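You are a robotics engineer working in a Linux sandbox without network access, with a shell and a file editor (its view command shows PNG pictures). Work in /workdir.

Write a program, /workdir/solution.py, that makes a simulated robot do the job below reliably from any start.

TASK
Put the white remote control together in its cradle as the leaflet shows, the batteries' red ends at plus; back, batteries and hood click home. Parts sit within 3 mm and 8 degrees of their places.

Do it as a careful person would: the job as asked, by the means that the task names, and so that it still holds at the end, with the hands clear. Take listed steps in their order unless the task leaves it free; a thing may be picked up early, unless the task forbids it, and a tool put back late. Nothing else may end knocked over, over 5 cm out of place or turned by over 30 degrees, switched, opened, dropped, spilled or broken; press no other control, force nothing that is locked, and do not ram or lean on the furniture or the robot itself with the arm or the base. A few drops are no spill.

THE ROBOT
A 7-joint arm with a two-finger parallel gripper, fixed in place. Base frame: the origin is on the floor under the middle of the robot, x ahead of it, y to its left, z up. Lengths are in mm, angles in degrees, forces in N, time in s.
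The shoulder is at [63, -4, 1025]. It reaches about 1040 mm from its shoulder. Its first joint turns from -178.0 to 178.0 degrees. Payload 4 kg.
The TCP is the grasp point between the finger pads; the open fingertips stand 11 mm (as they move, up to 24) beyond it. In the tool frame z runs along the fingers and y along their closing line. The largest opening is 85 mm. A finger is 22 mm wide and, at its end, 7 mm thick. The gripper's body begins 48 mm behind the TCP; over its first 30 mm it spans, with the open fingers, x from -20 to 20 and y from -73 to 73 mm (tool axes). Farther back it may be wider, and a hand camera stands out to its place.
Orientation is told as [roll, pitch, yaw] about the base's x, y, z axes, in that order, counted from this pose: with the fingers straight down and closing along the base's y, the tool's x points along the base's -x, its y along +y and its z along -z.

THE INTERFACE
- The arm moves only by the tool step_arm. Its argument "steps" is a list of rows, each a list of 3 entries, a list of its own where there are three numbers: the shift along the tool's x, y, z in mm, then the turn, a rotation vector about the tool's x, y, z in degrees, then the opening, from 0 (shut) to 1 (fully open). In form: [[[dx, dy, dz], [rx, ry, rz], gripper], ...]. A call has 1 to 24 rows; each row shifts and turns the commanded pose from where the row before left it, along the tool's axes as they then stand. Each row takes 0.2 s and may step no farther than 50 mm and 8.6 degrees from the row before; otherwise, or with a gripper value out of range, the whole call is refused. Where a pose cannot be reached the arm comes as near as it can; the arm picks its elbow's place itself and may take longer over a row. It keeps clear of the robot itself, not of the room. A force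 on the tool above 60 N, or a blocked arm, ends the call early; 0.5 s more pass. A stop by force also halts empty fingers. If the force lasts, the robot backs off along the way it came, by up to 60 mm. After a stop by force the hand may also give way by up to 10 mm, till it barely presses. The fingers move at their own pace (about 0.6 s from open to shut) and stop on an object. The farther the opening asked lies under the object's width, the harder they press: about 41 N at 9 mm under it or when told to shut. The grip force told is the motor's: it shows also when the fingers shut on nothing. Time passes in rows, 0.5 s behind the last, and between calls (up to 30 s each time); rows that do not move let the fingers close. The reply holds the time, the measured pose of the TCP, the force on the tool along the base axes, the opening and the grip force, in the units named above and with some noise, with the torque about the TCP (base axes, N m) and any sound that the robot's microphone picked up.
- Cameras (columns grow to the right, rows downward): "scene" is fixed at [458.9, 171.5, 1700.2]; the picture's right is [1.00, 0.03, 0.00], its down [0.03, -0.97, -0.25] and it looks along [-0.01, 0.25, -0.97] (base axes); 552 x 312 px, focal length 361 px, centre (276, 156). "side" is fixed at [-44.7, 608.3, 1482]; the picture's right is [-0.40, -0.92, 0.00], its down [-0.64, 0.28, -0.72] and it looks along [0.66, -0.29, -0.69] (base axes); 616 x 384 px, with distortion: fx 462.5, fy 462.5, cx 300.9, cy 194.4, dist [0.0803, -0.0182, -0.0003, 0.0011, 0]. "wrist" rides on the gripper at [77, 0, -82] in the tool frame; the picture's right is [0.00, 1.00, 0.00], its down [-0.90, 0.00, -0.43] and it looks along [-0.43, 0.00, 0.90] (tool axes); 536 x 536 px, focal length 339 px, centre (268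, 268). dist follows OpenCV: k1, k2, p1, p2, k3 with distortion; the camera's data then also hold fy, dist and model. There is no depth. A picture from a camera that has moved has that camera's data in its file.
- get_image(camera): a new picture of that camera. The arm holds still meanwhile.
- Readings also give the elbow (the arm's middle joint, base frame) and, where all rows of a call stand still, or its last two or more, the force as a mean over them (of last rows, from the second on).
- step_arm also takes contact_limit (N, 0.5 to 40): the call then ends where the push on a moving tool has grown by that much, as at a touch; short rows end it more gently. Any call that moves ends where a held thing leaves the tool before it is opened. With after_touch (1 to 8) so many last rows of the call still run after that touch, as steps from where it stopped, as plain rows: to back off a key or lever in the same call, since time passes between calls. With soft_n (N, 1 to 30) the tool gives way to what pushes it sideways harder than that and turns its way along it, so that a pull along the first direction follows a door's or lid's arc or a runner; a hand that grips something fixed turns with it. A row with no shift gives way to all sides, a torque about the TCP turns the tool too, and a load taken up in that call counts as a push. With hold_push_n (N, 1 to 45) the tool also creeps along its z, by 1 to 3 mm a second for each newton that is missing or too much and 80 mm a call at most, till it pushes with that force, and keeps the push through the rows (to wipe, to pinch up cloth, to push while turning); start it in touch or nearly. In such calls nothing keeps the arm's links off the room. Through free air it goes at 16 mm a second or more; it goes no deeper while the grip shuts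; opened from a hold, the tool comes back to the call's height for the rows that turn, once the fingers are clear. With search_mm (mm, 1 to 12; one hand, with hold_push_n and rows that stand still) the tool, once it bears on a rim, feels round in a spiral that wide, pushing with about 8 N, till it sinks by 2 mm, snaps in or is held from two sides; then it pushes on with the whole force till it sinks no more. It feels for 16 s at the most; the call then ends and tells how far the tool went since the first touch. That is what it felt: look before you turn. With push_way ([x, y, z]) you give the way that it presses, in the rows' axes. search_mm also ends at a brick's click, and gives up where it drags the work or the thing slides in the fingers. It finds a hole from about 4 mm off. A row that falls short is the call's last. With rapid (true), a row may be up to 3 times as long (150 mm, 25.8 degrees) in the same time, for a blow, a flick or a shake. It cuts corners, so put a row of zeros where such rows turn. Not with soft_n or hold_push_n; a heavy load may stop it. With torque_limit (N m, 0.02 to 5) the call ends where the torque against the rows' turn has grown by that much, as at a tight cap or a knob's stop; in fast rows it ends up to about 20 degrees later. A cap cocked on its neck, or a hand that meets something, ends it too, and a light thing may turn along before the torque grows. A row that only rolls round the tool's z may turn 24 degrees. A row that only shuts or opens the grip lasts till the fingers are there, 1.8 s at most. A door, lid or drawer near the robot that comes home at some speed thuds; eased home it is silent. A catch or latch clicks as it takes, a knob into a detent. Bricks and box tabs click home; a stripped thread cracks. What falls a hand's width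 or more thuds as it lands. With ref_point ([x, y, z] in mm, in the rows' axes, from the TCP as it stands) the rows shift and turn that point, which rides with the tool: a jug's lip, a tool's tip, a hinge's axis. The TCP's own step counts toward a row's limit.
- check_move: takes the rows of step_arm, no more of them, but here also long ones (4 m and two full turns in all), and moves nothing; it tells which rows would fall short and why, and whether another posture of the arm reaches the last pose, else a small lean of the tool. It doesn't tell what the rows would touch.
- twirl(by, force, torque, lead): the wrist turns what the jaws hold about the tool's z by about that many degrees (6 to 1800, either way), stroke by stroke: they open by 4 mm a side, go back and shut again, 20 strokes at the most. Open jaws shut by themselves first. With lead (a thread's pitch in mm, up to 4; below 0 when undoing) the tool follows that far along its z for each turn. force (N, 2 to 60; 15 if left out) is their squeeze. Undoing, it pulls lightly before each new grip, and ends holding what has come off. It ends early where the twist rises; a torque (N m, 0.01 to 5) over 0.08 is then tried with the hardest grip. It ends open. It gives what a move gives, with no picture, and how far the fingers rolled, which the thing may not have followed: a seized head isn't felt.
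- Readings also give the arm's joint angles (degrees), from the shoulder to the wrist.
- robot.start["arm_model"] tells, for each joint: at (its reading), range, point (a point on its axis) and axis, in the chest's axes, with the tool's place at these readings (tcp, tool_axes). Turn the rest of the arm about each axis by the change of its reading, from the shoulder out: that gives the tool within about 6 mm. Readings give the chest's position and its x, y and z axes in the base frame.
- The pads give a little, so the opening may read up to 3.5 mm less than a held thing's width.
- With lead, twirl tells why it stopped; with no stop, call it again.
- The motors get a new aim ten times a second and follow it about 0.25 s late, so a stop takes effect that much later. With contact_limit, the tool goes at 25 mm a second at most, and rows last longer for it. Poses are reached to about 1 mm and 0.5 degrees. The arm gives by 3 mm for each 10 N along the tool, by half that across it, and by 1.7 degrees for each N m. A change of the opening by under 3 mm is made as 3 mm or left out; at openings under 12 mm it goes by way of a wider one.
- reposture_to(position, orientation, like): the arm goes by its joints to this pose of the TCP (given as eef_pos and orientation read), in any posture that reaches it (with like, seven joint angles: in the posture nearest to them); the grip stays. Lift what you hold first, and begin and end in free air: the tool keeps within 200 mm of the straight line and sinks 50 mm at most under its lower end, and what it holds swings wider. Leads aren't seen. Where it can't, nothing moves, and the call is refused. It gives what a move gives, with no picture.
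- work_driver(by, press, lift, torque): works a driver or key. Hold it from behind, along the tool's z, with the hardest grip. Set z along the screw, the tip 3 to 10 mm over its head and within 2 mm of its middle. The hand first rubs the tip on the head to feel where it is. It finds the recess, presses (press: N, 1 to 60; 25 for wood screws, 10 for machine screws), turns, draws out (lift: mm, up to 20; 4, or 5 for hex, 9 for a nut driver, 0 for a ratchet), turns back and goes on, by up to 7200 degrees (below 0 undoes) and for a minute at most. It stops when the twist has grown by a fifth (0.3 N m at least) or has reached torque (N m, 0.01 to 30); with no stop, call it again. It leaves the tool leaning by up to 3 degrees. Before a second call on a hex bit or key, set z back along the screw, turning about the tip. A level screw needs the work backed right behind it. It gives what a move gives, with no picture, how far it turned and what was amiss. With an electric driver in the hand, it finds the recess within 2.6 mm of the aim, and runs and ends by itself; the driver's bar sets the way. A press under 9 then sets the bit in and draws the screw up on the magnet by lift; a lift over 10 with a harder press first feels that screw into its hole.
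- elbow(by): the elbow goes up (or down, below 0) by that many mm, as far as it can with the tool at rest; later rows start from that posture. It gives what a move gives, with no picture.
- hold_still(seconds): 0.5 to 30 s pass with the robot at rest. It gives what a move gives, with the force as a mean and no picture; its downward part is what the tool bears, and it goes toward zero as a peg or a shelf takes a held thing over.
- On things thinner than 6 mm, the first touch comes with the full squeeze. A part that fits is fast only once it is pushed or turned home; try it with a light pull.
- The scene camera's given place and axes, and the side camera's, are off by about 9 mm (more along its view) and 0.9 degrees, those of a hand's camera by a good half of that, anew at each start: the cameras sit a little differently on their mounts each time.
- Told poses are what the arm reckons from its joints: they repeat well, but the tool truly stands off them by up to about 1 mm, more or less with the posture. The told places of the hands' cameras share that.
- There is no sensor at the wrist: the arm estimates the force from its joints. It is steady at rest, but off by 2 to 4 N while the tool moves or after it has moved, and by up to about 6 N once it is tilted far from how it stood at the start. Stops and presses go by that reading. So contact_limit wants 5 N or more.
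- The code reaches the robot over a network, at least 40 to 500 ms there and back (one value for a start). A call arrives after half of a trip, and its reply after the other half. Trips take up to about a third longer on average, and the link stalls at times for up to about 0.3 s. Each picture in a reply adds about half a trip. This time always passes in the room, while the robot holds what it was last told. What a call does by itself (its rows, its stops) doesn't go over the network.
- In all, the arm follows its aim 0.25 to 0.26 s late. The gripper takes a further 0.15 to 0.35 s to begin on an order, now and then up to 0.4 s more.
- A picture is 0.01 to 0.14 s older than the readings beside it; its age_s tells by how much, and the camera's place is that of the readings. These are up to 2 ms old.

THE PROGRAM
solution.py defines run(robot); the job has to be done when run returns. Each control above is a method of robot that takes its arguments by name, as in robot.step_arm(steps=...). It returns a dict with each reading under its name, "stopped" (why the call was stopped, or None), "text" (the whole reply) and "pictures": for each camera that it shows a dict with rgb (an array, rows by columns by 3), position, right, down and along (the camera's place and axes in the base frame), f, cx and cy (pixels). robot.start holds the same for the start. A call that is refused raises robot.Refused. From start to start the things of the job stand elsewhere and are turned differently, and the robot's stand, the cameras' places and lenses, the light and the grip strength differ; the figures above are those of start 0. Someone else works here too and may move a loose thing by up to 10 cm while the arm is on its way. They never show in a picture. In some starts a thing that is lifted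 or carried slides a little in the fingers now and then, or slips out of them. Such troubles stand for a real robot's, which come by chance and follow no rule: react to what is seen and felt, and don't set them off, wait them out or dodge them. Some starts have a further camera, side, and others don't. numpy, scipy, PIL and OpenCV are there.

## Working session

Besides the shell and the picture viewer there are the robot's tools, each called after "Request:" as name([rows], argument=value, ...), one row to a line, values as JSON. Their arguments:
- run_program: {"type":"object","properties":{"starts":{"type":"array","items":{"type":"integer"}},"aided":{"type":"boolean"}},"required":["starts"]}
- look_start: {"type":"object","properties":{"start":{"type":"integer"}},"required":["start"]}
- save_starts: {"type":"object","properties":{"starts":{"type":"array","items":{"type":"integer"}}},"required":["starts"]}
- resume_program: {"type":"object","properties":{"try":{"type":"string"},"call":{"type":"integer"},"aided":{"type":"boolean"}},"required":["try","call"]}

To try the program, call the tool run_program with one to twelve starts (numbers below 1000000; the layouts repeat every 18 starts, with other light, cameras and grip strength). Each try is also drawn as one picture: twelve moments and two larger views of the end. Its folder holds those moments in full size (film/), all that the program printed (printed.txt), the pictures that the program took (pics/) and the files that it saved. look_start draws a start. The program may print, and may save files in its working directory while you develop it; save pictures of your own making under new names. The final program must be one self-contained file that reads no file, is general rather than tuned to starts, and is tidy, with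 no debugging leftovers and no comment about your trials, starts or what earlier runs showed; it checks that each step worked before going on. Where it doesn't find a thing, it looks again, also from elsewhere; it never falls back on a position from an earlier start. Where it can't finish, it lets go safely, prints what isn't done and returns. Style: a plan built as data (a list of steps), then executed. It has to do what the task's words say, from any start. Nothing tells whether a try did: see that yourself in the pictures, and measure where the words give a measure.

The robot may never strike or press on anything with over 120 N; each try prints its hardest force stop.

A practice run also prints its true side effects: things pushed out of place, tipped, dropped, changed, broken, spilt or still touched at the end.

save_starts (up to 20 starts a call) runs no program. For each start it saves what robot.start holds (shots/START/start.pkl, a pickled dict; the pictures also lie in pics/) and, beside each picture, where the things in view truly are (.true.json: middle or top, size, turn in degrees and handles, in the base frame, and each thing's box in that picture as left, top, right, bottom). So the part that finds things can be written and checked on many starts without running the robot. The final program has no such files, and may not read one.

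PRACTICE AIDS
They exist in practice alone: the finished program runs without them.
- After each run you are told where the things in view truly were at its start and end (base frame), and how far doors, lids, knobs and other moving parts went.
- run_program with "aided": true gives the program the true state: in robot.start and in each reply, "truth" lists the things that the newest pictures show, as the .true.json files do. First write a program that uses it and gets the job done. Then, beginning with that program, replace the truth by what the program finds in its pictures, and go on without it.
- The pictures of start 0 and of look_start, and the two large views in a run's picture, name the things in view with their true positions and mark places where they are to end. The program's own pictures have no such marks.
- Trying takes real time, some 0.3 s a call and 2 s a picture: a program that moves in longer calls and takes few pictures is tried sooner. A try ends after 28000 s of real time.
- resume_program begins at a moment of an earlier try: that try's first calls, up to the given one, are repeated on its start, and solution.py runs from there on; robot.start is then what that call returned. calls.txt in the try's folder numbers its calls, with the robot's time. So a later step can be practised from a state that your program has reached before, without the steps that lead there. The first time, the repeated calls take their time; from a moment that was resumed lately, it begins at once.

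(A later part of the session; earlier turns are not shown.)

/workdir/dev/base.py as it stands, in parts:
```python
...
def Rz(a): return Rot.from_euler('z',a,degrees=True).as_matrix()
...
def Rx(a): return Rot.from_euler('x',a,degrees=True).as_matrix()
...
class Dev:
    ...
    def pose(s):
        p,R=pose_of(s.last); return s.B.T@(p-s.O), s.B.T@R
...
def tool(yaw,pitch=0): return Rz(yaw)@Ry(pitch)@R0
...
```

Request:
run_program(starts=[4])

```text
start 4: the program ran to its end; ended at 85 s after 75 calls; force stops 0; side effects: none; picture: runs/006_start4/film.png
truly, at the start (base frame, mm): round blue rocker middle [191.0, 460.0, 785.0], turned -45.0 degrees; black key mat middle [251.0, 400.0, 785.0], turned -45.0 degrees; green circuit board middle [286.0, 520.0, 789.0], turned -45.0 degrees; red window middle [516.0, 290.0, 788.0], turned -45.0 degrees; back shell middle [431.0, 226.0, 787.0], turned -45.0 degrees; yellow battery middle [544.0, 226.0, 785.0], turned -45.0 degrees; yellow battery middle [580.0, 262.0, 785.0], turned -45.0 degrees; white battery hood middle [318.0, 332.0, 784.0], turned -45.0 degrees; front shell middle [414.0, 385.0, 791.0], turned -45.0 degrees; thick cradle board middle [382.0, 354.0, 766.0], turned -45.0 degrees
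truly, at the end (base frame, mm): round blue rocker middle [191.0, 460.0, 785.0], turned -45.0 degrees; black key mat middle [251.0, 400.0, 785.0], turned -45.0 degrees; green circuit board middle [286.0, 520.0, 789.0], turned -45.0 degrees; red window middle [516.0, 290.0, 788.0], turned -45.0 degrees; back shell middle [431.0, 226.0, 787.0], turned -45.0 degrees; yellow battery middle [544.0, 226.0, 785.0], turned -45.0 degrees; yellow battery middle [580.0, 262.0, 785.0], turned -45.0 degrees; white battery hood middle [318.0, 332.0, 784.0], turned -45.0 degrees; front shell middle [414.0, 385.0, 791.0], turned -45.0 degrees; thick cradle board middle [382.0, 354.0, 766.0], turned -45.0 degrees; remote leaflet middle [584.0, 543.0, 873.0], turned -46.0 degrees; wipe pack lid middle [339.0, 856.0, 790.0], turned to -0.0 degrees (shut 0.0, open 150.0); wet wipe pack middle [339.0, 855.0, 766.0], turned 157.0 degrees
truly, parts that move: wipe pack lid turns from 0 (shut) to 150 (open) degrees: -0 at the start, -0 to -0 on the way, -0 at the end
3, -0.62]']
[touch] t=70.8 p=[-99.91 -55.31  18.3 ] e=[ -0.1   0.  -90.1] F=[-0.9 -1.1  1.5] T=[ 0.04 -0.1   0.19] gap=10.3 gf=0.1 stop=stopped in row 11: the force on the tool changed by as much as was asked; the commanded pose now lies on the row's line, as far along as the tool got ["stopped in row 11: the force on the tool changed by as much as was asked; the commanded pose now lies on the row's line, as far along as the tool got"]
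[rest] t=71.9 p=[-99.91 -55.17  18.3 ] e=[ -0.1   0.  -90.1] F=[-1.  -0.8  1. ] T=[ 0.06 -0.11  0.18] gap=10.3 gf=0.1 stop=None ['mean force: [-1.29, 0.01, 1.12]']
[go] t=72.7 p=[-99.98 -55.1   35.  ] e=[ -0.2   0.  -90.1] F=[-1.3  0.1 -0.2] T=[-0.01 -0.18 -0.08] gap=10.3 gf=0.1 stop=None []
[grip] t=73.9 p=[-99.98 -54.96  35.  ] e=[ -0.2   0.  -90.1] F=[-1.3  0.2 -0.3] T=[-0.05 -0.23 -0.09] gap=2.4 gf=0.1 stop=None ['mean force: [-0.78, 1.07, -0.3]']
[touch] t=76.9 p=[-99.91 -55.59  18.1 ] e=[ -0.1   0.  -90.1] F=[-0.5  0.5  1. ] T=[-0.21  0.03  0.05] gap=2.4 gf=0.0 stop=stopped in row 11: the force on the tool changed by as much as was asked; the commanded pose now lies on the row's line, as far along as the tool got ["stopped in row 11: the force on the tool changed by as much as was asked; the commanded pose now lies on the row's line, as far along as the tool got"]
[rest] t=78.1 p=[-99.91 -55.31  18.1 ] e=[ -0.2   0.  -90.1] F=[-0.6  0.7  0.6] T=[-0.21  0.04  0.07] gap=2.4 gf=0.1 stop=None ['mean force: [0.14, 0.93, 0.62]']
[go] t=78.9 p=[-99.21 -54.32  34.9 ] e=[  0.3  -0.2 -89.8] F=[-0.1  1.4 -1.3] T=[-0.24  0.04 -0.03] gap=2.4 gf=0.1 stop=None []
[grip] t=80.2 p=[-99.42 -54.67  34.6 ] e=[  0.2  -0.3 -89.8] F=[-0.7  0.6 -1. ] T=[-0.08 -0.06 -0.01] gap=0.0 gf=32.0 stop=None ['mean force: [-0.1, 0.82, -0.99]']
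[touch] t=83.1 p=[-99.7  -53.82  18.2 ] e=[  0.2  -0.3 -89.8] F=[-0.4  1.5  0.4] T=[-0.21 -0.    0.08] gap=0.0 gf=31.7 stop=stopped in row 11: the force on the tool changed by as much as was asked; the commanded pose now lies on the row's line, as far along as the tool got ["stopped in row 11: the force on the tool changed by as much as was asked; the commanded pose now lies on the row's line, as far along as the tool got"]
[rest] t=84.3 p=[-99.7  -53.68  18.2 ] e=[  0.2  -0.3 -89.8] F=[-0.4  1.7 -0.1] T=[-0.2   0.03  0.1 ] gap=0.0 gf=32.3 stop=None ['mean force: [0.91, 1.44, 0.02]']
[go] t=85.2 p=[-100.34  -56.58   59.4 ] e=[  0.1   0.2 -90.3] F=[-0.7 -0.1  0.5] T=[ 0.12 -0.06  0.04] gap=0.0 gf=31.9 stop=None []
```

```bash
cd /workdir && cat $(ls -d runs/* | tail -1)/printed.txt | sed 's/ T=\[[^]]*\]//; s/stop=None//' | cut -c1-230
```

```text
[start] t=0.0 p=[ 119.22 -126.52  333.8 ] e=[ 0.   0.  45.1] F=[0. 0. 0.] gap=85.2 gf=0.1  []
[go] t=2.3 p=[-60.17 -55.03 100.4 ] e=[-0.1  0.1  0. ] F=[-0.2  0.2 -0.5] gap=85.2 gf=0.0  []
[go] t=3.5 p=[-59.26 -55.24  49.7 ] e=[ 0.2 -0.3 -0.1] F=[-0.4  0.8 -0.1] gap=85.2 gf=0.1  []
[still] t=4.3 p=[-59.47 -55.03  50.1 ] e=[ 0.2 -0.3  0. ] F=[-0.5  0.9 -0.2] gap=85.2 gf=0.0  ['mean force: [0.33, 0.98, -0.25]']
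[still] t=5.5 p=[-59.47 -55.03  50.  ] e=[ 0.2 -0.3  0. ] F=[-0.4  1.  -0.2] gap=85.2 gf=0.1  ['mean force: [0.32, 0.98, -0.25]']
[fix] t=6.3 p=[-59.54 -54.96  50.1 ] e=[0.1 0.2 0. ] F=[-0.5  1.2 -0.2] gap=85.2 gf=0.0  []
[fix] t=7.0 p=[-59.68 -55.1   50.1 ] e=[0.1 0.2 0. ] F=[-0.6  1.3 -0.2] gap=85.2 gf=0.1  []
[fix] t=7.8 p=[-61.16 -53.9   50.2 ] e=[-0.4  0.1  0. ] F=[-1.5  1.1  0.1] gap=85.2 gf=0.0  []
[fix] t=8.6 p=[-59.4  -55.52  49.4 ] e=[ 0.2 -0.3 -0.1] F=[-2.  -0.  -0.1] gap=85.2 gf=0.0  []
[fix] t=9.4 p=[-60.67 -55.1   49.8 ] e=[0.1 0.2 0. ] F=[-1.6 -1.1 -0.2] gap=85.2 gf=0.1  []
[x+.2] t=10.2 p=[-60.46 -55.03  50.  ] e=[ 0.1  0.2 -0.1] F=[-1.4 -1.  -0.1] gap=85.2 gf=0.0  []
[x+.2] t=11.0 p=[-60.46 -55.03  49.9 ] e=[ 0.1  0.2 -0.1] F=[-1.4 -0.8 -0.1] gap=85.2 gf=0.2  []
[x+.2] t=11.7 p=[-60.46 -55.03  49.9 ] e=[ 0.1  0.2 -0.1] F=[-1.5 -0.9 -0.1] gap=85.2 gf=0.0  []
[x+.2] t=12.5 p=[-60.46 -55.03  49.9 ] e=[ 0.1  0.2 -0.1] F=[-1.3 -0.9 -0.1] gap=85.2 gf=0.1  []
[x+.2] t=13.3 p=[-61.73 -55.45  50.  ] e=[ 0.1  0.2 -0.1] F=[-1.1 -0.7 -0.1] gap=85.2 gf=0.0  []
[x+.2] t=14.1 p=[-61.66 -55.38  50.  ] e=[ 0.1  0.2 -0.1] F=[-1.1 -0.6 -0.1] gap=85.2 gf=0.0  []
[y+.3] t=14.9 p=[-61.66 -55.38  50.  ] e=[ 0.1  0.2 -0.1] F=[-1.1 -0.6 -0.1] gap=85.2 gf=0.2  []
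[y+.3] t=15.7 p=[-61.73 -54.32  50.  ] e=[0.1 0.2 0. ] F=[-1.5 -0.8  0.4] gap=85.2 gf=0.0  []
[y+.3] t=16.4 p=[-61.73 -54.46  49.9 ] e=[ 0.1  0.2 -0.1] F=[-1.5 -0.8  0.4] gap=85.2 gf=0.3  []
[y+.3] t=17.2 p=[-61.73 -54.46  49.9 ] e=[ 0.1  0.2 -0.1] F=[-1.5 -0.8  0.4] gap=85.2 gf=0.0  []
[y+.3] t=18.0 p=[-62.01 -53.33  49.9 ] e=[ 0.1  0.2 -0.1] F=[-1.  -0.4  0.1] gap=85.2 gf=0.0  []
[y+.3] t=18.8 p=[-62.01 -53.33  49.8 ] e=[ 0.1  0.2 -0.1] F=[-1.  -0.4  0.1] gap=85.2 gf=0.1  []
[z+1] t=19.6 p=[-61.02 -53.19  49.  ] e=[ 0.1  0.2 -0.1] F=[-0.8 -0.1  0.2] gap=85.2 gf=0.1  []
[z+1] t=20.4 p=[-60.95 -53.26  47.8 ] e=[ 0.1  0.2 -0.1] F=[-0.8 -0.   0.3] gap=85.2 gf=0.1  []
[z+1] t=21.1 p=[-61.02 -53.33  46.8 ] e=[ 0.1  0.2 -0.1] F=[-0.6  0.1  0.8] gap=85.2 gf=0.1  []
[z+1] t=21.9 p=[-61.16 -53.19  45.8 ] e=[ 0.1  0.2 -0.1] F=[-0.4 -0.4  0.3] gap=85.2 gf=0.0  []
[rz+.2] t=22.7 p=[-61.16 -53.33  45.7 ] e=[ 0.1  0.2 -0.1] F=[-0.3 -0.3  0.5] gap=85.2 gf=0.0  []
[rz+.2] t=23.5 p=[-61.16 -53.33  45.8 ] e=[ 0.1  0.2 -0.1] F=[-0.4 -0.4  0.5] gap=85.2 gf=0.1  []
[rz+.2] t=24.3 p=[-61.87 -53.47  45.7 ] e=[ 0.1  0.2 -0.6] F=[-0.1 -0.1 -0.1] gap=85.2 gf=0.0  []
[rz+.2] t=25.0 p=[-61.8 -53.4  45.8] e=[ 0.1  0.2 -0.6] F=[-0.1 -0.1 -0.1] gap=85.2 gf=0.1  []
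[go] t=28.0 p=[-99.77 -55.03  35.  ] e=[  0.1  -0.1 -90.1] F=[-0.1  1.1  0. ] gap=85.2 gf=0.1  []
[grip] t=28.8 p=[-99.7  -54.96  34.9 ] e=[  0.1  -0.1 -90. ] F=[-0.   1.1  0. ] gap=85.2 gf=0.0  ['mean force: [0.81, 0.81, 0.0]']
[touch] t=33.2 p=[-99.28 -55.1    5.2 ] e=[  0.   -0.1 -90. ] F=[-0.1 -0.4  1.4] gap=85.2 gf=0.1 stop=stopped in row 18: the force on the tool changed by as much as was asked; the commanded pose now lies on the row's line, as far 
[rest] t=34.3 p=[-99.42 -54.96   5.2 ] e=[  0.   -0.1 -90. ] F=[-0.3 -0.3  1.3] gap=85.2 gf=0.4  ['mean force: [-0.42, -0.05, 1.26]']
[go] t=35.1 p=[-100.41  -54.39   35.4 ] e=[  0.1   0.  -89.9] F=[ 0.1  1.8 -0.7] gap=85.2 gf=0.1  []
[grip] t=36.3 p=[-100.2   -55.17   34.4 ] e=[  0.1   0.  -89.9] F=[-0.3  1.6 -0.3] gap=60.5 gf=0.1  ['mean force: [0.94, 1.3, -0.46]']
[touch] t=39.8 p=[-100.2   -54.89   13.1 ] e=[  0.    0.  -89.9] F=[-0.6 -0.2 -0.4] gap=60.5 gf=0.1 stop=stopped in row 14: the force on the tool changed by as much as was asked; the commanded pose now lies on the row's line, as f
[rest] t=41.0 p=[-100.27  -54.67   13.1 ] e=[  0.    0.  -89.9] F=[-0.9 -0.1 -0.7] gap=60.5 gf=0.0  ['mean force: [-0.59, 0.53, -0.73]']
[go] t=41.8 p=[-100.06  -55.17   35.  ] e=[  0.    0.1 -89.9] F=[-1.8 -0.2 -1.5] gap=60.5 gf=0.1  []
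[grip] t=43.0 p=[-100.06  -55.03   35.  ] e=[  0.1   0.1 -90.4] F=[-1.6 -0.2 -1.3] gap=48.0 gf=0.1  ['mean force: [-1.28, 1.05, -1.31]']
[touch] t=46.2 p=[-99.28 -55.52  15.4 ] e=[  0.    0.  -89.9] F=[-0.7 -0.3  0.9] gap=48.5 gf=0.3 stop=stopped in row 13: the force on the tool changed by as much as was asked; the commanded pose now lies on the row's line, as far 
[rest] t=47.4 p=[-99.21 -55.31  15.4 ] e=[  0.1   0.  -89.9] F=[-0.9  0.2  0.2] gap=48.5 gf=0.1  ['mean force: [-0.53, 0.75, 0.19]']
[go] t=48.2 p=[-100.69  -55.24   35.1 ] e=[  0.    0.1 -89.9] F=[ 0.4 -0.1  0.2] gap=48.0 gf=0.1  []
[grip] t=49.4 p=[-100.69  -55.1    35.3 ] e=[  0.1   0.1 -89.9] F=[ 0.4 -0.1  0.1] gap=39.1 gf=0.0  ['mean force: [0.21, -0.29, 0.13]']
[touch] t=52.6 p=[-100.27  -55.24   16.7 ] e=[  0.    0.1 -89.9] F=[-0.2  0.5  0.6] gap=39.1 gf=0.1 stop=stopped in row 13: the force on the tool changed by as much as was asked; the commanded pose now lies on the row's line, as f
[rest] t=53.8 p=[-100.34  -55.03   16.7 ] e=[  0.    0.1 -89.9] F=[-0.3  0.8  0. ] gap=39.1 gf=0.0  ['mean force: [0.32, 0.72, 0.0]']
[go] t=54.7 p=[-100.06  -54.89   35.2 ] e=[  0.    0.1 -89.9] F=[-0.8  0.4 -0.6] gap=39.1 gf=0.0  []
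[grip] t=55.7 p=[-100.06  -54.89   34.7 ] e=[  0.1   0.1 -90.4] F=[-1.1  0.5 -0.3] gap=31.9 gf=0.2  ['mean force: [-0.3, 1.04, -0.31]']
[touch] t=58.8 p=[-100.34  -55.45   17.3 ] e=[  0.    0.  -89.9] F=[-0.8 -0.4 -0.4] gap=32.4 gf=0.2 stop=stopped in row 12: the force on the tool changed by as much as was asked; the commanded pose now lies on the row's line, as f
[rest] t=60.0 p=[-100.41  -55.24   17.3 ] e=[  0.1   0.1 -89.9] F=[-1.  -0.6 -0.4] gap=32.4 gf=0.2  ['mean force: [-1.05, 0.2, -0.29]']
[go] t=60.7 p=[-99.98 -54.81  35.2 ] e=[  0.1   0.1 -89.9] F=[-0.4  0.8 -0.7] gap=31.9 gf=0.0  []
[grip] t=61.9 p=[-100.13  -54.39   34.7 ] e=[  0.2  -0.4 -89.9] F=[ 0.1  0.9 -0.5] gap=19.9 gf=0.1  ['mean force: [0.59, 0.66, -0.62]']
[touch] t=64.7 p=[-100.34  -54.74   18.2 ] e=[  0.    0.1 -89.9] F=[0.4 1.  0.5] gap=19.9 gf=0.1 stop=stopped in row 10: the force on the tool changed by as much as was asked; the commanded pose now lies on the row's line, as far 
[rest] t=65.9 p=[-100.34  -54.6    18.2 ] e=[  0.1   0.1 -89.9] F=[0.4 1.  0.3] gap=20.4 gf=0.0  ['mean force: [0.99, 0.42, 0.26]']
[go] t=66.7 p=[-99.49 -54.6   35.2 ] e=[ -0.5   0.  -90.4] F=[ 0.6  0.6 -0.5] gap=20.4 gf=0.1  []
[grip] t=67.8 p=[-99.49 -54.6   35.  ] e=[ -0.4   0.  -90.4] F=[ 0.6  0.5 -0.6] gap=10.3 gf=0.0  ['mean force: [0.75, -0.03, -0.62]']
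[touch] t=70.8 p=[-99.91 -55.31  18.3 ] e=[ -0.1   0.  -90.1] F=[-0.9 -1.1  1.5] gap=10.3 gf=0.1 stop=stopped in row 11: the force on the tool changed by as much as was asked; the commanded pose now lies on the row's line, as far 
[rest] t=71.9 p=[-99.91 -55.17  18.3 ] e=[ -0.1   0.  -90.1] F=[-1.  -0.8  1. ] gap=10.3 gf=0.1  ['mean force: [-1.29, 0.01, 1.12]']
[go] t=72.7 p=[-99.98 -55.1   35.  ] e=[ -0.2   0.  -90.1] F=[-1.3  0.1 -0.2] gap=10.3 gf=0.1  []
[grip] t=73.9 p=[-99.98 -54.96  35.  ] e=[ -0.2   0.  -90.1] F=[-1.3  0.2 -0.3] gap=2.4 gf=0.1  ['mean force: [-0.78, 1.07, -0.3]']
[touch] t=76.9 p=[-99.91 -55.59  18.1 ] e=[ -0.1   0.  -90.1] F=[-0.5  0.5  1. ] gap=2.4 gf=0.0 stop=stopped in row 11: the force on the tool changed by as much as was asked; the commanded pose now lies on the row's line, as far a
[rest] t=78.1 p=[-99.91 -55.31  18.1 ] e=[ -0.2   0.  -90.1] F=[-0.6  0.7  0.6] gap=2.4 gf=0.1  ['mean force: [0.14, 0.93, 0.62]']
[go] t=78.9 p=[-99.21 -54.32  34.9 ] e=[  0.3  -0.2 -89.8] F=[-0.1  1.4 -1.3] gap=2.4 gf=0.1  []
[grip] t=80.2 p=[-99.42 -54.67  34.6 ] e=[  0.2  -0.3 -89.8] F=[-0.7  0.6 -1. ] gap=0.0 gf=32.0  ['mean force: [-0.1, 0.82, -0.99]']
[touch] t=83.1 p=[-99.7  -53.82  18.2 ] e=[  0.2  -0.3 -89.8] F=[-0.4  1.5  0.4] gap=0.0 gf=31.7 stop=stopped in row 11: the force on the tool changed by as much as was asked; the commanded pose now lies on the row's line, as far 
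[rest] t=84.3 p=[-99.7  -53.68  18.2 ] e=[  0.2  -0.3 -89.8] F=[-0.4  1.7 -0.1] gap=0.0 gf=32.3  ['mean force: [0.91, 1.44, 0.02]']
[go] t=85.2 p=[-100.34  -56.58   59.4 ] e=[  0.1   0.2 -90.3] F=[-0.7 -0.1  0.5] gap=0.0 gf=31.9  []
```

```bash
cd /workdir && cat > dev/e4.py <<'E'
def run(robot):
    d=Dev(robot,O=[413.66,385.36,780])
    cp,cR=d.pose()
    rng=np.random.default_rng(0)
    def path(ws,tail=2,**kw):
        nonlocal cp,cR
        rows=[]
        for p,R in ws:
            rows.append([(cR.T@(p-cp)).tolist(),Rot.from_matrix(cR.T@R).as_rotvec(degrees=True).tolist(),.5]); cp,cR=np.array(p),R
        rows+=[[[0,0,0],[0,0,0],.5]]*tail
        d.last=robot.step_arm(steps=rows,**kw); p,R=d.pose()
        return np.r_[p-cp,Rot.from_matrix(R@cR.T).as_rotvec(degrees=True)]
    T=np.array([0,0,70.]); RT=tool(0)
    n=12; p0,Rs=cp,cR; rv=Rot.from_matrix(Rs.T@RT).as_rotvec()
    print(np.round(path([(p0+(T-p0)*(i+1)/n,Rs@Rot.from_rotvec(rv*(i+1)/n).as_matrix()) for i in range(n)]),2))
    for s in (0.6,1.1,1.5,2.2,3,4.5,7,12,25):
        E=[]
        for k in range(6):
            q=T+rng.uniform(-.5,.5,3); R=Rot.from_rotvec(rng.uniform(-.25,.25,3),degrees=True).as_matrix()@RT
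            E.append(path([(q+[0,0,s],R),(q+[0,0,s],R),(q,R)]))
        print('step',s,'mean',np.round(np.mean(E,0),2),'sd',np.round(np.std(E,0),2))
    for s in (.6,1.2,2.4):
        E=[]
        for k in range(6):
            q=T+rng.uniform(-.5,.5,3); R=Rot.from_rotvec(rng.uniform(-.25,.25,3),degrees=True).as_matrix()@RT
            E.append(path([(q,Rz(s)@R),(q,Rz(s)@R),(q,R)]))
        print('twist',s,'mean',np.round(np.mean(E,0),2),'sd',np.round(np.std(E,0),2))
    path([(T+[0,0,10],RT),(T,RT)],tail=0)
    for k in range(5): print('settle',np.round(path([],tail=1),2))
    path([(T+[40,0,0],RT),(T+[80,0,0],RT),(T+[120,0,0],RT)],tail=0)
    for k in range(5): print('settle',np.round(path([],tail=1),2))
    for k in range(12): print('down',np.round(path([(cp-[0,0,.25],RT)],tail=0),2))
E
cat dev/base.py dev/e4.py > solution.py
```

```text
(no output)
```

Request:
run_program(starts=[4])

```text
start 4: the program ran to its end; ended at 137 s after 97 calls; force stops 0; side effects: none; picture: runs/007_start4/film.png
truly, at the start (base frame, mm): round blue rocker middle [191.0, 460.0, 785.0], turned -45.0 degrees; black key mat middle [251.0, 400.0, 785.0], turned -45.0 degrees; green circuit board middle [286.0, 520.0, 789.0], turned -45.0 degrees; red window middle [516.0, 290.0, 788.0], turned -45.0 degrees; back shell middle [431.0, 226.0, 787.0], turned -45.0 degrees; yellow battery middle [544.0, 226.0, 785.0], turned -45.0 degrees; yellow battery middle [580.0, 262.0, 785.0], turned -45.0 degrees; white battery hood middle [318.0, 332.0, 784.0], turned -45.0 degrees; front shell middle [414.0, 385.0, 791.0], turned -45.0 degrees; thick cradle board middle [382.0, 354.0, 766.0], turned -45.0 degrees
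truly, at the end (base frame, mm): round blue rocker middle [191.0, 460.0, 785.0], turned -45.0 degrees; black key mat middle [251.0, 400.0, 785.0], turned -45.0 degrees; green circuit board middle [286.0, 520.0, 789.0], turned -45.0 degrees; red window middle [516.0, 290.0, 788.0], turned -45.0 degrees; back shell middle [431.0, 226.0, 787.0], turned -45.0 degrees; yellow battery middle [544.0, 226.0, 785.0], turned -45.0 degrees; yellow battery middle [580.0, 262.0, 785.0], turned -45.0 degrees; white battery hood middle [318.0, 332.0, 784.0], turned -45.0 degrees; front shell middle [414.0, 385.0, 791.0], turned -45.0 degrees; thick cradle board middle [382.0, 354.0, 766.0], turned -45.0 degrees; remote leaflet middle [584.0, 543.0, 873.0], turned -46.0 degrees; drying cloth middle [920.0, 323.0, 741.0], its own corners [[882.0, 510.0, 742.0], [737.0, 294.0, 745.0], [953.0, 145.0, 741.0], [1098.0, 361.0, 743.0]], 100% lying open
[ 0.49  0.69  0.1  -0.2   0.1  -0.2 ]
step 0.6 mean [ 0.34  0.79  0.05  0.05  0.04 -0.11] sd [0.16 0.14 0.31 0.07 0.09 0.14]
step 1.1 mean [ 0.07  0.55  0.1   0.1  -0.04 -0.07] sd [0.17 0.18 0.27 0.18 0.08 0.15]
step 1.5 mean [ 0.13  0.56  0.08  0.14 -0.03  0.08] sd [0.28 0.14 0.33 0.11 0.12 0.08]
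step 2.2 mean [ 0.01  0.56  0.4   0.2  -0.14 -0.09] sd [0.17 0.15 0.23 0.17 0.16 0.12]
step 3 mean [ 0.05  0.64  0.15  0.07 -0.03  0.04] sd [0.22 0.18 0.2  0.1  0.07 0.12]
step 4.5 mean [-0.06  0.6  -0.    0.15  0.05 -0.03] sd [0.39 0.17 0.23 0.13 0.11 0.18]
step 7 mean [-0.22  0.56 -0.04 -0.08 -0.05  0.03] sd [0.27 0.2  0.17 0.08 0.1  0.17]
step 12 mean [-0.    0.36 -0.1  -0.02 -0.06  0.07] sd [0.27 0.18 0.26 0.14 0.11 0.08]
step 25 mean [ 0.03  0.7  -0.08  0.03 -0.01  0.08] sd [0.26 0.29 0.38 0.15 0.12 0.12]
twist 0.6 mean [-0.3   1.09 -0.11  0.02  0.04  0.06] sd [0.17 0.32 0.25 0.11 0.15 0.06]
twist 1.2 mean [-0.02  1.12 -0.02 -0.04 -0.13  0.  ] sd [0.17 0.15 0.3  0.16 0.11 0.09]
twist 2.4 mean [-0.13  0.89  0.04 -0.02  0.01  0.1 ] sd [0.22 0.14 0.31 0.17 0.16 0.12]
settle [-0.57  0.62 -0.1  -0.    0.1   0.1 ]
settle [-0.57  0.62 -0.1  -0.    0.1   0.1 ]
settle [-0.57  0.62 -0.2  -0.    0.1   0.1 ]
settle [-0.49  0.55 -0.1  -0.    0.1   0.1 ]
settle [-0.57  0.62 -0.1  -0.    0.1   0.1 ]
settle [ 0.21  0.91 -0.1  -0.    0.1   0.1 ]
settle [ 0.14  0.98 -0.1  -0.    0.1   0.1 ]
settle [ 0.14  0.98 -0.1  -0.    0.1   0.1 ]
settle [ 0.14  0.98 -0.1  -0.    0.1   0.1 ]
settle [ 0.14  0.98 -0.1  -0.    0.1   0.1 ]
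down [ 0.14  0.98  0.15 -0.    0.1   0.1 ]
down [ 0.14  0.98  0.4  -0.    0.1   0.1 ]
down [ 0.14  0.98  0.65 -0.    0.1   0.1 ]
down [ 0.21  0.76 -0.2  -0.    0.1   0.1 ]
down [ 0.14  0.83  0.15 -0.    0.1   0.1 ]
down [ 0.21  0.91  0.4  -0.    0.1   0.1 ]
down [ 0.14  0.83  0.65 -0.    0.1   0.1 ]
down [ 0.14  0.83  0.9  -0.    0.1   0.1 ]
down [ 0.07  0.91  0.05 -0.    0.1   0.1 ]
down [-0.    0.98  0.4  -0.    0.1   0.1 ]
down [ 0.07  1.05  0.65 -0.    0.1   0.1 ]
down [-0.    0.98  0.9  -0.    0.1   0.1 ]
```

```bash
cd /workdir && head -16 $(ls -d runs/* | tail -1)/printed.txt
```

```text
[ 0.49  0.69  0.1  -0.2   0.1  -0.2 ]
step 0.6 mean [ 0.34  0.79  0.05  0.05  0.04 -0.11] sd [0.16 0.14 0.31 0.07 0.09 0.14]
step 1.1 mean [ 0.07  0.55  0.1   0.1  -0.04 -0.07] sd [0.17 0.18 0.27 0.18 0.08 0.15]
step 1.5 mean [ 0.13  0.56  0.08  0.14 -0.03  0.08] sd [0.28 0.14 0.33 0.11 0.12 0.08]
step 2.2 mean [ 0.01  0.56  0.4   0.2  -0.14 -0.09] sd [0.17 0.15 0.23 0.17 0.16 0.12]
step 3 mean [ 0.05  0.64  0.15  0.07 -0.03  0.04] sd [0.22 0.18 0.2  0.1  0.07 0.12]
step 4.5 mean [-0.06  0.6  -0.    0.15  0.05 -0.03] sd [0.39 0.17 0.23 0.13 0.11 0.18]
step 7 mean [-0.22  0.56 -0.04 -0.08 -0.05  0.03] sd [0.27 0.2  0.17 0.08 0.1  0.17]
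step 12 mean [-0.    0.36 -0.1  -0.02 -0.06  0.07] sd [0.27 0.18 0.26 0.14 0.11 0.08]
step 25 mean [ 0.03  0.7  -0.08  0.03 -0.01  0.08] sd [0.26 0.29 0.38 0.15 0.12 0.12]
twist 0.6 mean [-0.3   1.09 -0.11  0.02  0.04  0.06] sd [0.17 0.32 0.25 0.11 0.15 0.06]
twist 1.2 mean [-0.02  1.12 -0.02 -0.04 -0.13  0.  ] sd [0.17 0.15 0.3  0.16 0.11 0.09]
twist 2.4 mean [-0.13  0.89  0.04 -0.02  0.01  0.1 ] sd [0.22 0.14 0.31 0.17 0.16 0.12]
settle [-0.57  0.62 -0.1  -0.    0.1   0.1 ]
settle [-0.57  0.62 -0.1  -0.    0.1   0.1 ]
settle [-0.57  0.62 -0.2  -0.    0.1   0.1 ]
```

```bash
cd /workdir && cat > dev/e4.py <<'E'
def run(robot):
    d=Dev(robot,O=[413.66,385.36,780])
    cp,cR=d.pose()
    rng=np.random.default_rng(0)
    def path(ws,tail=0,**kw):
        nonlocal cp,cR
        rows=[]
        for p,R in ws:
            rows.append([(cR.T@(p-cp)).tolist(),Rot.from_matrix(cR.T@R).as_rotvec(degrees=True).tolist(),.5]); cp,cR=np.array(p),R
        rows+=[[[0,0,0],[0,0,0],.5]]*tail
        d.last=robot.step_arm(steps=rows,**kw); p,R=d.pose()
        return np.r_[p-cp,Rot.from_matrix(R@cR.T).as_rotvec(degrees=True)]
    T=np.array([0,0,70.]); RT=tool(0)
    n=12; p0,Rs=cp,cR; rv=Rot.from_matrix(Rs.T@RT).as_rotvec()
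    path([(p0+(T-p0)*(i+1)/n,Rs@Rot.from_rotvec(rv*(i+1)/n).as_matrix()) for i in range(n)])
    np.set_printoptions(suppress=True,linewidth=200)
    for s in (2.2,10):
      for k in range(4): print('same',s,np.round(path([(T+[0,0,s],RT),(T+[0,0,s],RT),(T,RT)]),2),d.last['joint angles'])
    for x in np.arange(8)*.2:
        q=T+[x,0,0]; print('u',round(x,1),np.round(path([(q+[0,0,5],RT),(q+[0,0,5],RT),(q,RT)]),2),d.last['joint angles'])
    for x in np.arange(6)*.15:
        R=Rx(x)@RT; print('rx',round(x,2),np.round(path([(T+[0,0,5],R),(T+[0,0,5],R),(T,R)]),2),d.last['joint angles'])
    for k in range(12): print('down',np.round(path([(cp-[0,0,1.2],RT)]),2),d.last['joint angles'])
    for k in range(4): print('slow',np.round(path([(cp-[0,0,1.5*(i+1)],RT) for i in range(3)],contact_limit=8),2),d.last['joint angles'])
    for k in range(8): print('side',np.round(path([(cp+[1.2,0,0],RT)]),2),d.last['joint angles'])
E
cat dev/base.py dev/e4.py > solution.py
```

```text
(no output)
```

Request:
run_program(starts=[4])

```text
start 4: the program ran to its end; ended at 49 s after 47 calls; force stops 0; side effects: none; picture: runs/008_start4/film.png
truly, at the start (base frame, mm): round blue rocker middle [191.0, 460.0, 785.0], turned -45.0 degrees; black key mat middle [251.0, 400.0, 785.0], turned -45.0 degrees; green circuit board middle [286.0, 520.0, 789.0], turned -45.0 degrees; red window middle [516.0, 290.0, 788.0], turned -45.0 degrees; back shell middle [431.0, 226.0, 787.0], turned -45.0 degrees; yellow battery middle [544.0, 226.0, 785.0], turned -45.0 degrees; yellow battery middle [580.0, 262.0, 785.0], turned -45.0 degrees; white battery hood middle [318.0, 332.0, 784.0], turned -45.0 degrees; front shell middle [414.0, 385.0, 791.0], turned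 -45.0 degrees; thick cradle board middle [382.0, 354.0, 766.0], turned -45.0 degrees
truly, at the end (base frame, mm): round blue rocker middle [191.0, 460.0, 785.0], turned -45.0 degrees; black key mat middle [251.0, 400.0, 785.0], turned -45.0 degrees; green circuit board middle [286.0, 520.0, 789.0], turned -45.0 degrees; red window middle [516.0, 290.0, 788.0], turned -45.0 degrees; back shell middle [431.0, 226.0, 787.0], turned -45.0 degrees; yellow battery middle [544.0, 226.0, 785.0], turned -45.0 degrees; yellow battery middle [580.0, 262.0, 785.0], turned -45.0 degrees; white battery hood middle [318.0, 332.0, 784.0], turned -45.0 degrees; front shell middle [414.0, 385.0, 791.0], turned -45.0 degrees; thick cradle board middle [382.0, 354.0, 766.0], turned -45.0 degrees; remote leaflet middle [584.0, 543.0, 873.0], turned -46.0 degrees
  0.76 -0.1  -0.15  0.1  -0.1 ] [40.0, 41.0, -12.2, 86.0, 9.7, 54.0, 79.9]
rx 0.3 [ 0.21  0.41 -0.3   0.1   0.2  -0.1 ] [39.8, 40.7, -12.3, 86.7, 9.8, 53.2, 79.9]
rx 0.45 [ 0.14  0.34 -0.6  -0.05  0.2  -0.1 ] [39.8, 40.8, -12.4, 86.7, 9.8, 53.3, 79.8]
rx 0.6 [ 0.14  0.34  0.2  -0.2   0.2  -0.1 ] [39.7, 40.7, -12.5, 86.6, 9.9, 53.3, 79.8]
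rx 0.75 [-0.14  0.06  0.3   0.05 -0.   -0.1 ] [40.0, 40.4, -12.4, 87.2, 10.2, 52.7, 79.4]
down [-0.   0.2 -0.2  0.4 -0.1 -0.1] [40.1, 40.8, -12.3, 86.7, 10.2, 53.2, 79.3]
down [ 0.   -0.08 -0.3   0.3  -0.1  -0.1 ] [40.1, 40.9, -12.3, 86.8, 10.3, 53.0, 79.3]
down [ 0.21  0.55 -0.9   0.3  -0.1  -0.2 ] [40.7, 41.0, -11.1, 86.7, 9.4, 52.9, 80.0]
down [ 0.07  0.55 -0.1   0.4  -0.1  -0.1 ] [40.7, 41.0, -11.2, 86.8, 9.4, 52.7, 80.0]
down [ 0.21  0.41 -0.2   0.3  -0.1  -0.1 ] [40.7, 41.1, -11.2, 86.9, 9.4, 52.5, 80.0]
down [-0.    0.34 -0.1   0.4  -0.1  -0.1 ] [40.7, 41.2, -11.2, 87.0, 9.5, 52.3, 79.9]
down [-0.    0.34 -0.1   0.4  -0.1  -0.1 ] [40.7, 41.3, -11.1, 87.1, 9.5, 52.2, 79.9]
down [ 0.21  0.55 -0.1   0.4  -0.1  -0.1 ] [40.7, 41.4, -11.1, 87.1, 9.5, 52.0, 79.9]
down [ 0.14  0.62  0.3   0.3  -0.1  -0.1 ] [40.7, 41.6, -11.1, 87.2, 9.6, 51.9, 79.9]
down [-0.07  0.27  0.1   0.3  -0.1  -0.1 ] [40.8, 41.6, -11.1, 87.2, 9.6, 51.7, 79.8]
down [ 0.21  0.13  0.2   0.3  -0.1  -0.1 ] [40.8, 41.7, -11.1, 87.3, 9.6, 51.6, 79.8]
down [-0.07  0.41  0.1   0.4  -0.1  -0.1 ] [40.8, 41.8, -11.1, 87.3, 9.7, 51.4, 79.8]
slow [ 0.42  0.34 -0.4   0.3  -0.1  -0.1 ] [40.8, 42.3, -11.0, 87.6, 9.8, 50.8, 79.7]
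slow [ 0.35  0.69 -0.3   0.3  -0.1  -0.1 ] [40.8, 42.7, -11.0, 87.7, 9.9, 50.2, 79.6]
slow [ 0.57  0.34 -0.7   0.3  -0.1  -0.1 ] [40.8, 43.1, -10.9, 88.1, 10.0, 49.5, 79.5]
slow [ 0.71  0.62  0.4   0.4  -0.1  -0.1 ] [40.8, 43.4, -10.9, 88.2, 10.1, 49.0, 79.4]
side [ 0.36  0.62  0.2   0.4  -0.1  -0.1 ] [40.7, 43.4, -10.9, 88.2, 10.1, 49.0, 79.6]
side [ 0.07  0.83  0.3   0.4  -0.1  -0.1 ] [40.6, 43.4, -10.9, 88.2, 10.1, 49.0, 79.7]
side [ 0.15  0.13  0.    0.4  -0.1  -0.1 ] [40.4, 43.4, -10.9, 88.3, 10.1, 48.9, 79.8]
side [ 0.01  0.48  0.2   0.4  -0.1  -0.1 ] [40.3, 43.4, -10.9, 88.3, 10.2, 49.0, 79.9]
side [-0.27  0.69 -0.2   0.4  -0.1  -0.1 ] [40.2, 43.4, -10.9, 88.2, 10.2, 49.0, 80.0]
side [-0.27  1.05  0.2   0.4  -0.1  -0.1 ] [40.1, 43.4, -11.0, 88.2, 10.2, 49.0, 80.1]
side [-0.27 -0.01  0.1   0.4  -0.1  -0.1 ] [39.9, 43.4, -11.0, 88.4, 10.2, 48.9, 80.2]
side [ 0.44  0.62  0.3   0.4  -0.1  -0.1 ] [39.7, 43.4, -11.0, 88.3, 10.2, 49.0, 80.4]
```

```bash
cd /workdir && head -24 $(ls -d runs/* | tail -1)/printed.txt
```

```text
same 2.2 [-0.35  0.55  0.   -0.2   0.1  -0.1 ] [40.7, 40.9, -11.0, 85.9, 8.7, 54.1, 80.7]
same 2.2 [-0.28  0.48  0.   -0.2   0.1  -0.1 ] [40.7, 40.9, -11.0, 85.9, 8.7, 54.2, 80.7]
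same 2.2 [-0.21  0.69 -0.1  -0.2   0.1  -0.1 ] [40.7, 41.0, -11.0, 85.9, 8.7, 54.2, 80.6]
same 2.2 [-0.14  0.48  0.   -0.2   0.1  -0.1 ] [40.7, 41.0, -11.0, 85.9, 8.7, 54.2, 80.6]
same 10 [ 0.07  0.27  0.2   0.    0.1  -0.1 ] [40.6, 40.8, -11.2, 86.2, 8.9, 53.9, 80.5]
same 10 [ 0.07  0.41  0.4   0.    0.1  -0.1 ] [40.5, 40.8, -11.3, 86.2, 9.0, 53.9, 80.4]
same 10 [-0.    0.76 -0.4   0.    0.1  -0.1 ] [40.4, 41.0, -11.4, 86.1, 9.1, 53.8, 80.4]
same 10 [-0.28  0.48  0.3   0.    0.1  -0.1 ] [40.4, 40.9, -11.6, 86.1, 9.2, 53.9, 80.3]
u 0.0 [-0.28  0.34 -0.2   0.    0.1  -0.1 ] [40.3, 40.9, -11.6, 86.1, 9.3, 53.9, 80.2]
u 0.2 [-0.13  0.41  0.1   0.    0.1  -0.1 ] [40.3, 40.9, -11.7, 86.2, 9.3, 53.9, 80.2]
u 0.4 [ 0.24  0.98 -0.3   0.    0.1  -0.1 ] [40.2, 41.0, -11.8, 86.1, 9.4, 53.9, 80.2]
u 0.6 [ 0.04  0.98 -0.3   0.    0.1  -0.1 ] [40.2, 41.0, -11.8, 86.0, 9.4, 53.9, 80.2]
u 0.8 [ 0.05  0.76 -0.5   0.    0.1  -0.1 ] [40.1, 41.0, -11.9, 86.1, 9.5, 53.9, 80.1]
u 1.0 [-0.15  0.76 -0.7   0.    0.1  -0.1 ] [40.1, 41.0, -12.0, 86.1, 9.6, 53.9, 80.1]
u 1.2 [ 0.5   0.91 -0.1   0.    0.1  -0.1 ] [39.9, 41.0, -12.0, 86.0, 9.6, 54.0, 80.2]
u 1.4 [ 0.3   0.91  0.2   0.    0.1  -0.1 ] [39.9, 41.0, -12.1, 86.1, 9.7, 53.9, 80.1]
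rx 0.0 [ 0.14  0.91 -0.3   0.    0.1  -0.1 ] [40.0, 41.0, -12.1, 86.0, 9.7, 54.0, 79.9]
rx 0.15 [ 0.14  0.76 -0.1  -0.15  0.1  -0.1 ] [40.0, 41.0, -12.2, 86.0, 9.7, 54.0, 79.9]
rx 0.3 [ 0.21  0.41 -0.3   0.1   0.2  -0.1 ] [39.8, 40.7, -12.3, 86.7, 9.8, 53.2, 79.9]
rx 0.45 [ 0.14  0.34 -0.6  -0.05  0.2  -0.1 ] [39.8, 40.8, -12.4, 86.7, 9.8, 53.3, 79.8]
rx 0.6 [ 0.14  0.34  0.2  -0.2   0.2  -0.1 ] [39.7, 40.7, -12.5, 86.6, 9.9, 53.3, 79.8]
rx 0.75 [-0.14  0.06  0.3   0.05 -0.   -0.1 ] [40.0, 40.4, -12.4, 87.2, 10.2, 52.7, 79.4]
down [-0.   0.2 -0.2  0.4 -0.1 -0.1] [40.1, 40.8, -12.3, 86.7, 10.2, 53.2, 79.3]
down [ 0.   -0.08 -0.3   0.3  -0.1  -0.1 ] [40.1, 40.9, -12.3, 86.8, 10.3, 53.0, 79.3]
```

```bash
cd /workdir && cat > dev/base2.py <<'E'
import numpy as np, pickle, time
from scipy.spatial.transform import Rotation as Rot
np.set_printoptions(suppress=True,linewidth=200)
R0=np.diag([-1.,1,-1])
def Rz(a): return Rot.from_euler('z',a,degrees=True).as_matrix()
def Ry(a): return Rot.from_euler('y',a,degrees=True).as_matrix()
def Rx(a): return Rot.from_euler('x',a,degrees=True).as_matrix()
def tool(yaw,pitch=0): return Rz(yaw)@Ry(pitch)@R0
def E(g): return np.interp(g,[0,10,20,32.4,39,48.5,60.5,72,85.2],[23.7,23.8,23.6,22.8,22.2,20.9,18.6,15.5,10.8])
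class Dev:
    def __init__(s,robot,O,yaw=-45):
        s.r=robot; s.last=robot.start; s.g=robot.start['finger_gap']; s.O=np.array(O,float); s.B=Rz(yaw); s.cp,s.cR=s.pose()
    def pose(s):
        r=s.last; return s.B.T@(np.array(r['eef_pos'])-s.O), s.B.T@Rot.from_euler('xyz',r['orientation'],degrees=True).as_matrix()@R0
    def say(s,tag):
        p,R=s.pose(); e=Rot.from_matrix(R@R0.T).as_euler('xyz',degrees=True); l=s.last
        print(f"[{tag}] t={l['time']} p={np.round(p,2)} tip={p[2]-E(l['finger_gap']):.2f} e={np.round(e,1)} F={np.round(s.B.T@l['force'],1)} gap={l['finger_gap']} gf={l['grip_force']}",*[x[:150] for x in l['text'].splitlines() if not x.startswith(('time','eef','orient','force:','torque:','finger_gap','grip_force','joint','elbow','chest','mean force'))])
    def path(s,ws,tag=None,step=40,tail=0,**kw):
        rows=[]
        for p,R in ws:
            p=np.array(p,float); rv=Rot.from_matrix(s.cR.T@R).as_rotvec(); n=max(1,int(np.ceil(np.linalg.norm(p-s.cp)/step)),int(np.ceil(np.degrees(np.linalg.norm(rv))/8)))
            dR=Rot.from_rotvec(rv/n).as_matrix(); Rc=s.cR
            for i in range(n): rows.append([(Rc.T@(p-s.cp)/n).tolist(),np.degrees(rv/n).tolist(),min(1,s.g/85)]); Rc=Rc@dR
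            s.cp,s.cR=p,R
        rows+=[[[0,0,0],[0,0,0],min(1,s.g/85)]]*tail
        for i in range(0,len(rows),24):
            s.last=s.r.step_arm(steps=rows[i:i+24],**kw)
            if s.last['stopped']: break
        p,R=s.pose()
        if s.last['stopped'] or 'hold_push_n' in kw: s.cp=np.r_[s.cp[:2],p[2]]
        elif abs(s.last['force'][2])<4: s.cp=s.cp+.3*(p-s.cp); s.cR=s.cR@Rot.from_rotvec(.15*Rot.from_matrix(s.cR.T@R).as_rotvec()).as_matrix()
        if tag: s.say(tag)
    def go(s,p,R=None,tag=None,**kw): s.path([(p,s.cR if R is None else R)],tag,**kw)
    def land(s,p,R,tol=.25,tag='land',ang=.3):
        p=np.array(p,float); s.path([(p+[0,0,3],R),(p,R)])
        for k in range(12):
            q,Q=s.pose(); a=np.degrees(Rot.from_matrix(Q.T@R).magnitude())
            if np.abs(q-p).max()<tol+.01*k and a<ang+.01*k: break
            s.path([(p+[0,0,2],R@Rot.from_rotvec(np.clip(Rot.from_matrix(Q.T@R).as_rotvec()*3,-.015,.015)).as_matrix() if a>ang else R),(p,R)])
        s.say(f'{tag}{k}')
    def grip(s,mm):
        s.g=mm; s.last=s.r.step_arm(steps=[[[0,0,0],[0,0,0],min(1,mm/85)]]); s.say('grip')
    def pic(s,name,cam='wrist'):
        r=dict(s.r.get_image(camera=cam)); r['last']={k:v for k,v in s.last.items() if k!='pictures'}; r['O']=s.O; r['B']=s.B
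        pickle.dump(r,open(f'{name}.pkl','wb'))
        return r
    def truth(s,r,key):
        for t in r.get('truth',[]):
            if key in t['name']: print('   TRUTH',t['name'],np.round(s.B.T@(np.array(t['centre'])-[*s.O[:2],774]),1),'yaw',t['yaw']+45,'tilt',t['tilt'],np.array(t['foot_top_z'])-774)
E
cat > dev/e5.py <<'E'
def run(robot):
    d=Dev(robot,O=[413.66,385.36,774.5])
    off=np.array([-.6,.46,0])
    def pick(nm,xy,yaw,w,tip,under=4):
        R=tool(yaw); d.g=min(85,w+12); d.go([*xy,75],R); d.land([*xy,tip+E(w)],R); d.grip(max(0,w-under)); d.pic(nm+'_grip'); d.go([*xy,70],tag='lift'); d.truth(d.pic(nm+'_held'),nm)
    def look(nm,xy,yaw):
        d.go([*xy,65],tool(yaw)); d.truth(d.pic(nm+'_done'),nm)
    d.go([-100,-60,120],tool(-90))
    pick('rocker',(-210.55,-104.87),-90,32,11.8)
    T=np.array([-5,0,0])+off
    d.go(T+[0,0,70]); d.land(T+[0,0,20+E(32)],tool(-90)); d.pic('rocker_over')
    d.go(T+[0,0,12+E(32)],step=1.2,contact_limit=6,tag='down'); d.grip(39); look('rocker',T[:2],-90)
    pick('mat',(-125.45,-104.79),0,38.8,12.3)
    T=np.array([47,0,0])+off
    d.go(T+[0,0,70]); d.land(T+[0,0,24+E(39)],tool(0)); d.pic('mat_over')
    d.go(T+[0,0,18+E(39)],step=1.2,contact_limit=6,tag='down'); z=d.pose()[0][2]
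    d.land(T+[0,0,z+.4],tool(0),tol=.2); d.grip(45); look('mat',T[:2],0)
    pick('circuit',(-185.69,5.19),0,38.8,11.2)
    T=np.array([12+13.66,0,0])+off
    d.go(T+[0,0,70]); d.land(T+[0,0,24+E(39)],tool(0)); d.pic('circuit_over')
    d.go(T+[0,0,18+E(39)],step=1.2,contact_limit=6,tag='down'); z=d.pose()[0][2]
    d.land(T+[0,0,z+.4],tool(0),tol=.2);d.pic('circuit_low'); d.grip(45); look('circuit',T[:2],0)
    pick('window',(139.5,5.5),-90,2.6,16)
    T=np.array([82.1,0,0])+off
    d.go(T+[0,0,70]); d.land(T+[0,0,30+E(3)],tool(-90),tol=.2); d.pic('window_over')
    d.go(T+[0,0,19+E(3)],step=1.2,contact_limit=6,tag='down'); d.pic('window_low'); d.grip(14); look('window',T[:2],-90)
E
cat dev/base2.py dev/e5.py > solution.py
```

```text
(no output)
```

Request:
run_program(starts=[4], aided=true)

```text
start 4: the program ran to its end; ended at 89 s after 90 calls; force stops 0; side effects: none; picture: runs/009_start4/film.png
truly, at the start (base frame, mm): round blue rocker middle [191.0, 460.0, 785.0], turned -45.0 degrees; black key mat middle [251.0, 400.0, 785.0], turned -45.0 degrees; green circuit board middle [286.0, 520.0, 789.0], turned -45.0 degrees; red window middle [516.0, 290.0, 788.0], turned -45.0 degrees; back shell middle [431.0, 226.0, 787.0], turned -45.0 degrees; yellow battery middle [544.0, 226.0, 785.0], turned -45.0 degrees; yellow battery middle [580.0, 262.0, 785.0], turned -45.0 degrees; white battery hood middle [318.0, 332.0, 784.0], turned -45.0 degrees; front shell middle [414.0, 385.0, 791.0], turned -45.0 degrees; thick cradle board middle [382.0, 354.0, 766.0], turned -45.0 degrees
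truly, at the end (base frame, mm): round blue rocker middle [410.0, 389.0, 787.0], turned -45.0 degrees; black key mat middle [252.0, 401.0, 785.0], turned -45.0 degrees; green circuit board middle [290.0, 523.0, 789.0], turned -44.0 degrees; red window middle [472.0, 328.0, 794.0], turned -45.0 degrees; back shell middle [431.0, 226.0, 787.0], turned -45.0 degrees; yellow battery middle [544.0, 226.0, 785.0], turned -45.0 degrees; yellow battery middle [580.0, 262.0, 785.0], turned -45.0 degrees; white battery hood middle [318.0, 332.0, 784.0], turned -45.0 degrees; front shell middle [414.0, 386.0, 791.0], turned -45.0 degrees; thick cradle board middle [382.0, 354.0, 766.0], turned -45.0 degrees; remote leaflet middle [584.0, 543.0, 873.0], turned -46.0 degrees
truly, parts that move: wipe pack lid turns from 0 (shut) to 150 (open) degrees: -0 at the start, -0 to -0 on the way, -0 at the end
8  1.8 -0.5] gap=34.8 gf=0.1
   TRUTH black key mat [-125.4 -103.3   11. ] yaw 0.0 tilt 0 [ 8. 14.]
[land2] t=45.1 p=[46.39  0.2  46.2 ] tip=23.62 e=[ 0.1 -0.1  0. ] F=[-0.6  0.8 -0.4] gap=34.8 gf=0.0
[down] t=47.0 p=[46.17  0.83 43.3 ] tip=20.72 e=[ 0.1 -0.1  0. ] F=[-1.3  0.1  5.2] gap=34.8 gf=0.8
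[land3] t=51.0 p=[46.6   0.41 43.8 ] tip=21.22 e=[ 0.1 -0.1  0.1] F=[-2.   1.1 -0.6] gap=34.8 gf=0.0
[grip] t=52.0 p=[46.81  0.48 43.8 ] tip=22.41 e=[ 0.1 -0.1  0. ] F=[-2.1  1.1 -0.5] gap=44.9 gf=0.0
   TRUTH black key mat [-125.4 -103.3   11. ] yaw 0.0 tilt 0 [ 8. 14.]
[land0] t=55.8 p=[-185.83    5.01   33.3 ] tip=12.86 e=[ 0.  -0.1  0.1] F=[-0.1 -0.6  0.4] gap=50.9 gf=0.0
[grip] t=57.2 p=[-185.76    5.22   33.6 ] tip=11.02 e=[ 0.1 -0.1  0.1] F=[-0.9 -0.1  0.4] gap=34.8 gf=0.0
[lift] t=58.1 p=[-185.19    5.08   70.1 ] tip=47.52 e=[0.1 0.  0. ] F=[-0.1 -1.2 -0.2] gap=34.8 gf=0.1
   TRUTH green circuit board [-184.8    9.9   15. ] yaw 1.0 tilt 0 [12. 18.]
[land0] t=61.0 p=[25.17  0.34 46.1 ] tip=23.52 e=[-0.  -0.1  0. ] F=[-0.5  1.1  0. ] gap=34.8 gf=0.0
[down] t=62.8 p=[25.1   0.69 43.8 ] tip=21.22 e=[-0.  -0.1  0. ] F=[-0.5  0.6 -0.5] gap=34.8 gf=0.0 stopped in row 5: the force on the tool changed by as much as was asked; the commanded pose now lies on the row's line, as far along as the tool got
[land1] t=64.8 p=[24.89  0.48 44.3 ] tip=21.72 e=[ 0.1 -0.1  0.1] F=[ 0.4  0.9 -0.9] gap=34.8 gf=0.0
[grip] t=66.1 p=[24.96  0.41 44.3 ] tip=22.91 e=[ 0.1 -0.1  0.1] F=[ 0.4  0.9 -0.8] gap=44.9 gf=0.1
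   TRUTH green circuit board [-184.8    9.9   15. ] yaw 1.0 tilt 0 [12. 18.]
[land2] t=72.9 p=[139.58   5.43  39.8 ] tip=16.10 e=[  0.   -0.1 -90. ] F=[-0.8  0.4 -0.9] gap=14.9 gf=0.1
[grip] t=74.1 p=[139.51   5.36  39.8 ] tip=16.08 e=[  0.   -0.1 -90. ] F=[-0.9  0.4 -0.9] gap=2.4 gf=34.2
[lift] t=75.0 p=[139.02   5.01  69.8 ] tip=46.08 e=[  0.   -0.1 -90. ] F=[-0.5  1.1  0.1] gap=2.4 gf=34.1
   TRUTH red window [139.8   4.9  45. ] yaw 0.0 tilt 1 [39. 51.]
[land7] t=84.0 p=[81.39  0.41 53.7 ] tip=29.98 e=[  0.   -0.1 -90. ] F=[-0.7  0.1 -0.9] gap=2.4 gf=34.2
[down] t=87.0 p=[81.46  0.91 45.7 ] tip=21.98 e=[  0.   -0.1 -90. ] F=[-0.8 -0.6 -0.1] gap=2.4 gf=34.5 stopped in row 10: the force on the tool changed by as much as was asked; the commanded pose now lies on the row's line, as far along as the tool got
[grip] t=88.3 p=[81.46  0.91 45.7 ] tip=21.98 e=[  0.   -0.1 -90. ] F=[-0.8 -0.5 -0.5] gap=13.9 gf=0.0
   TRUTH red window [81.8  0.7 20. ] yaw 0.0 tilt 0 [14. 26.]
```

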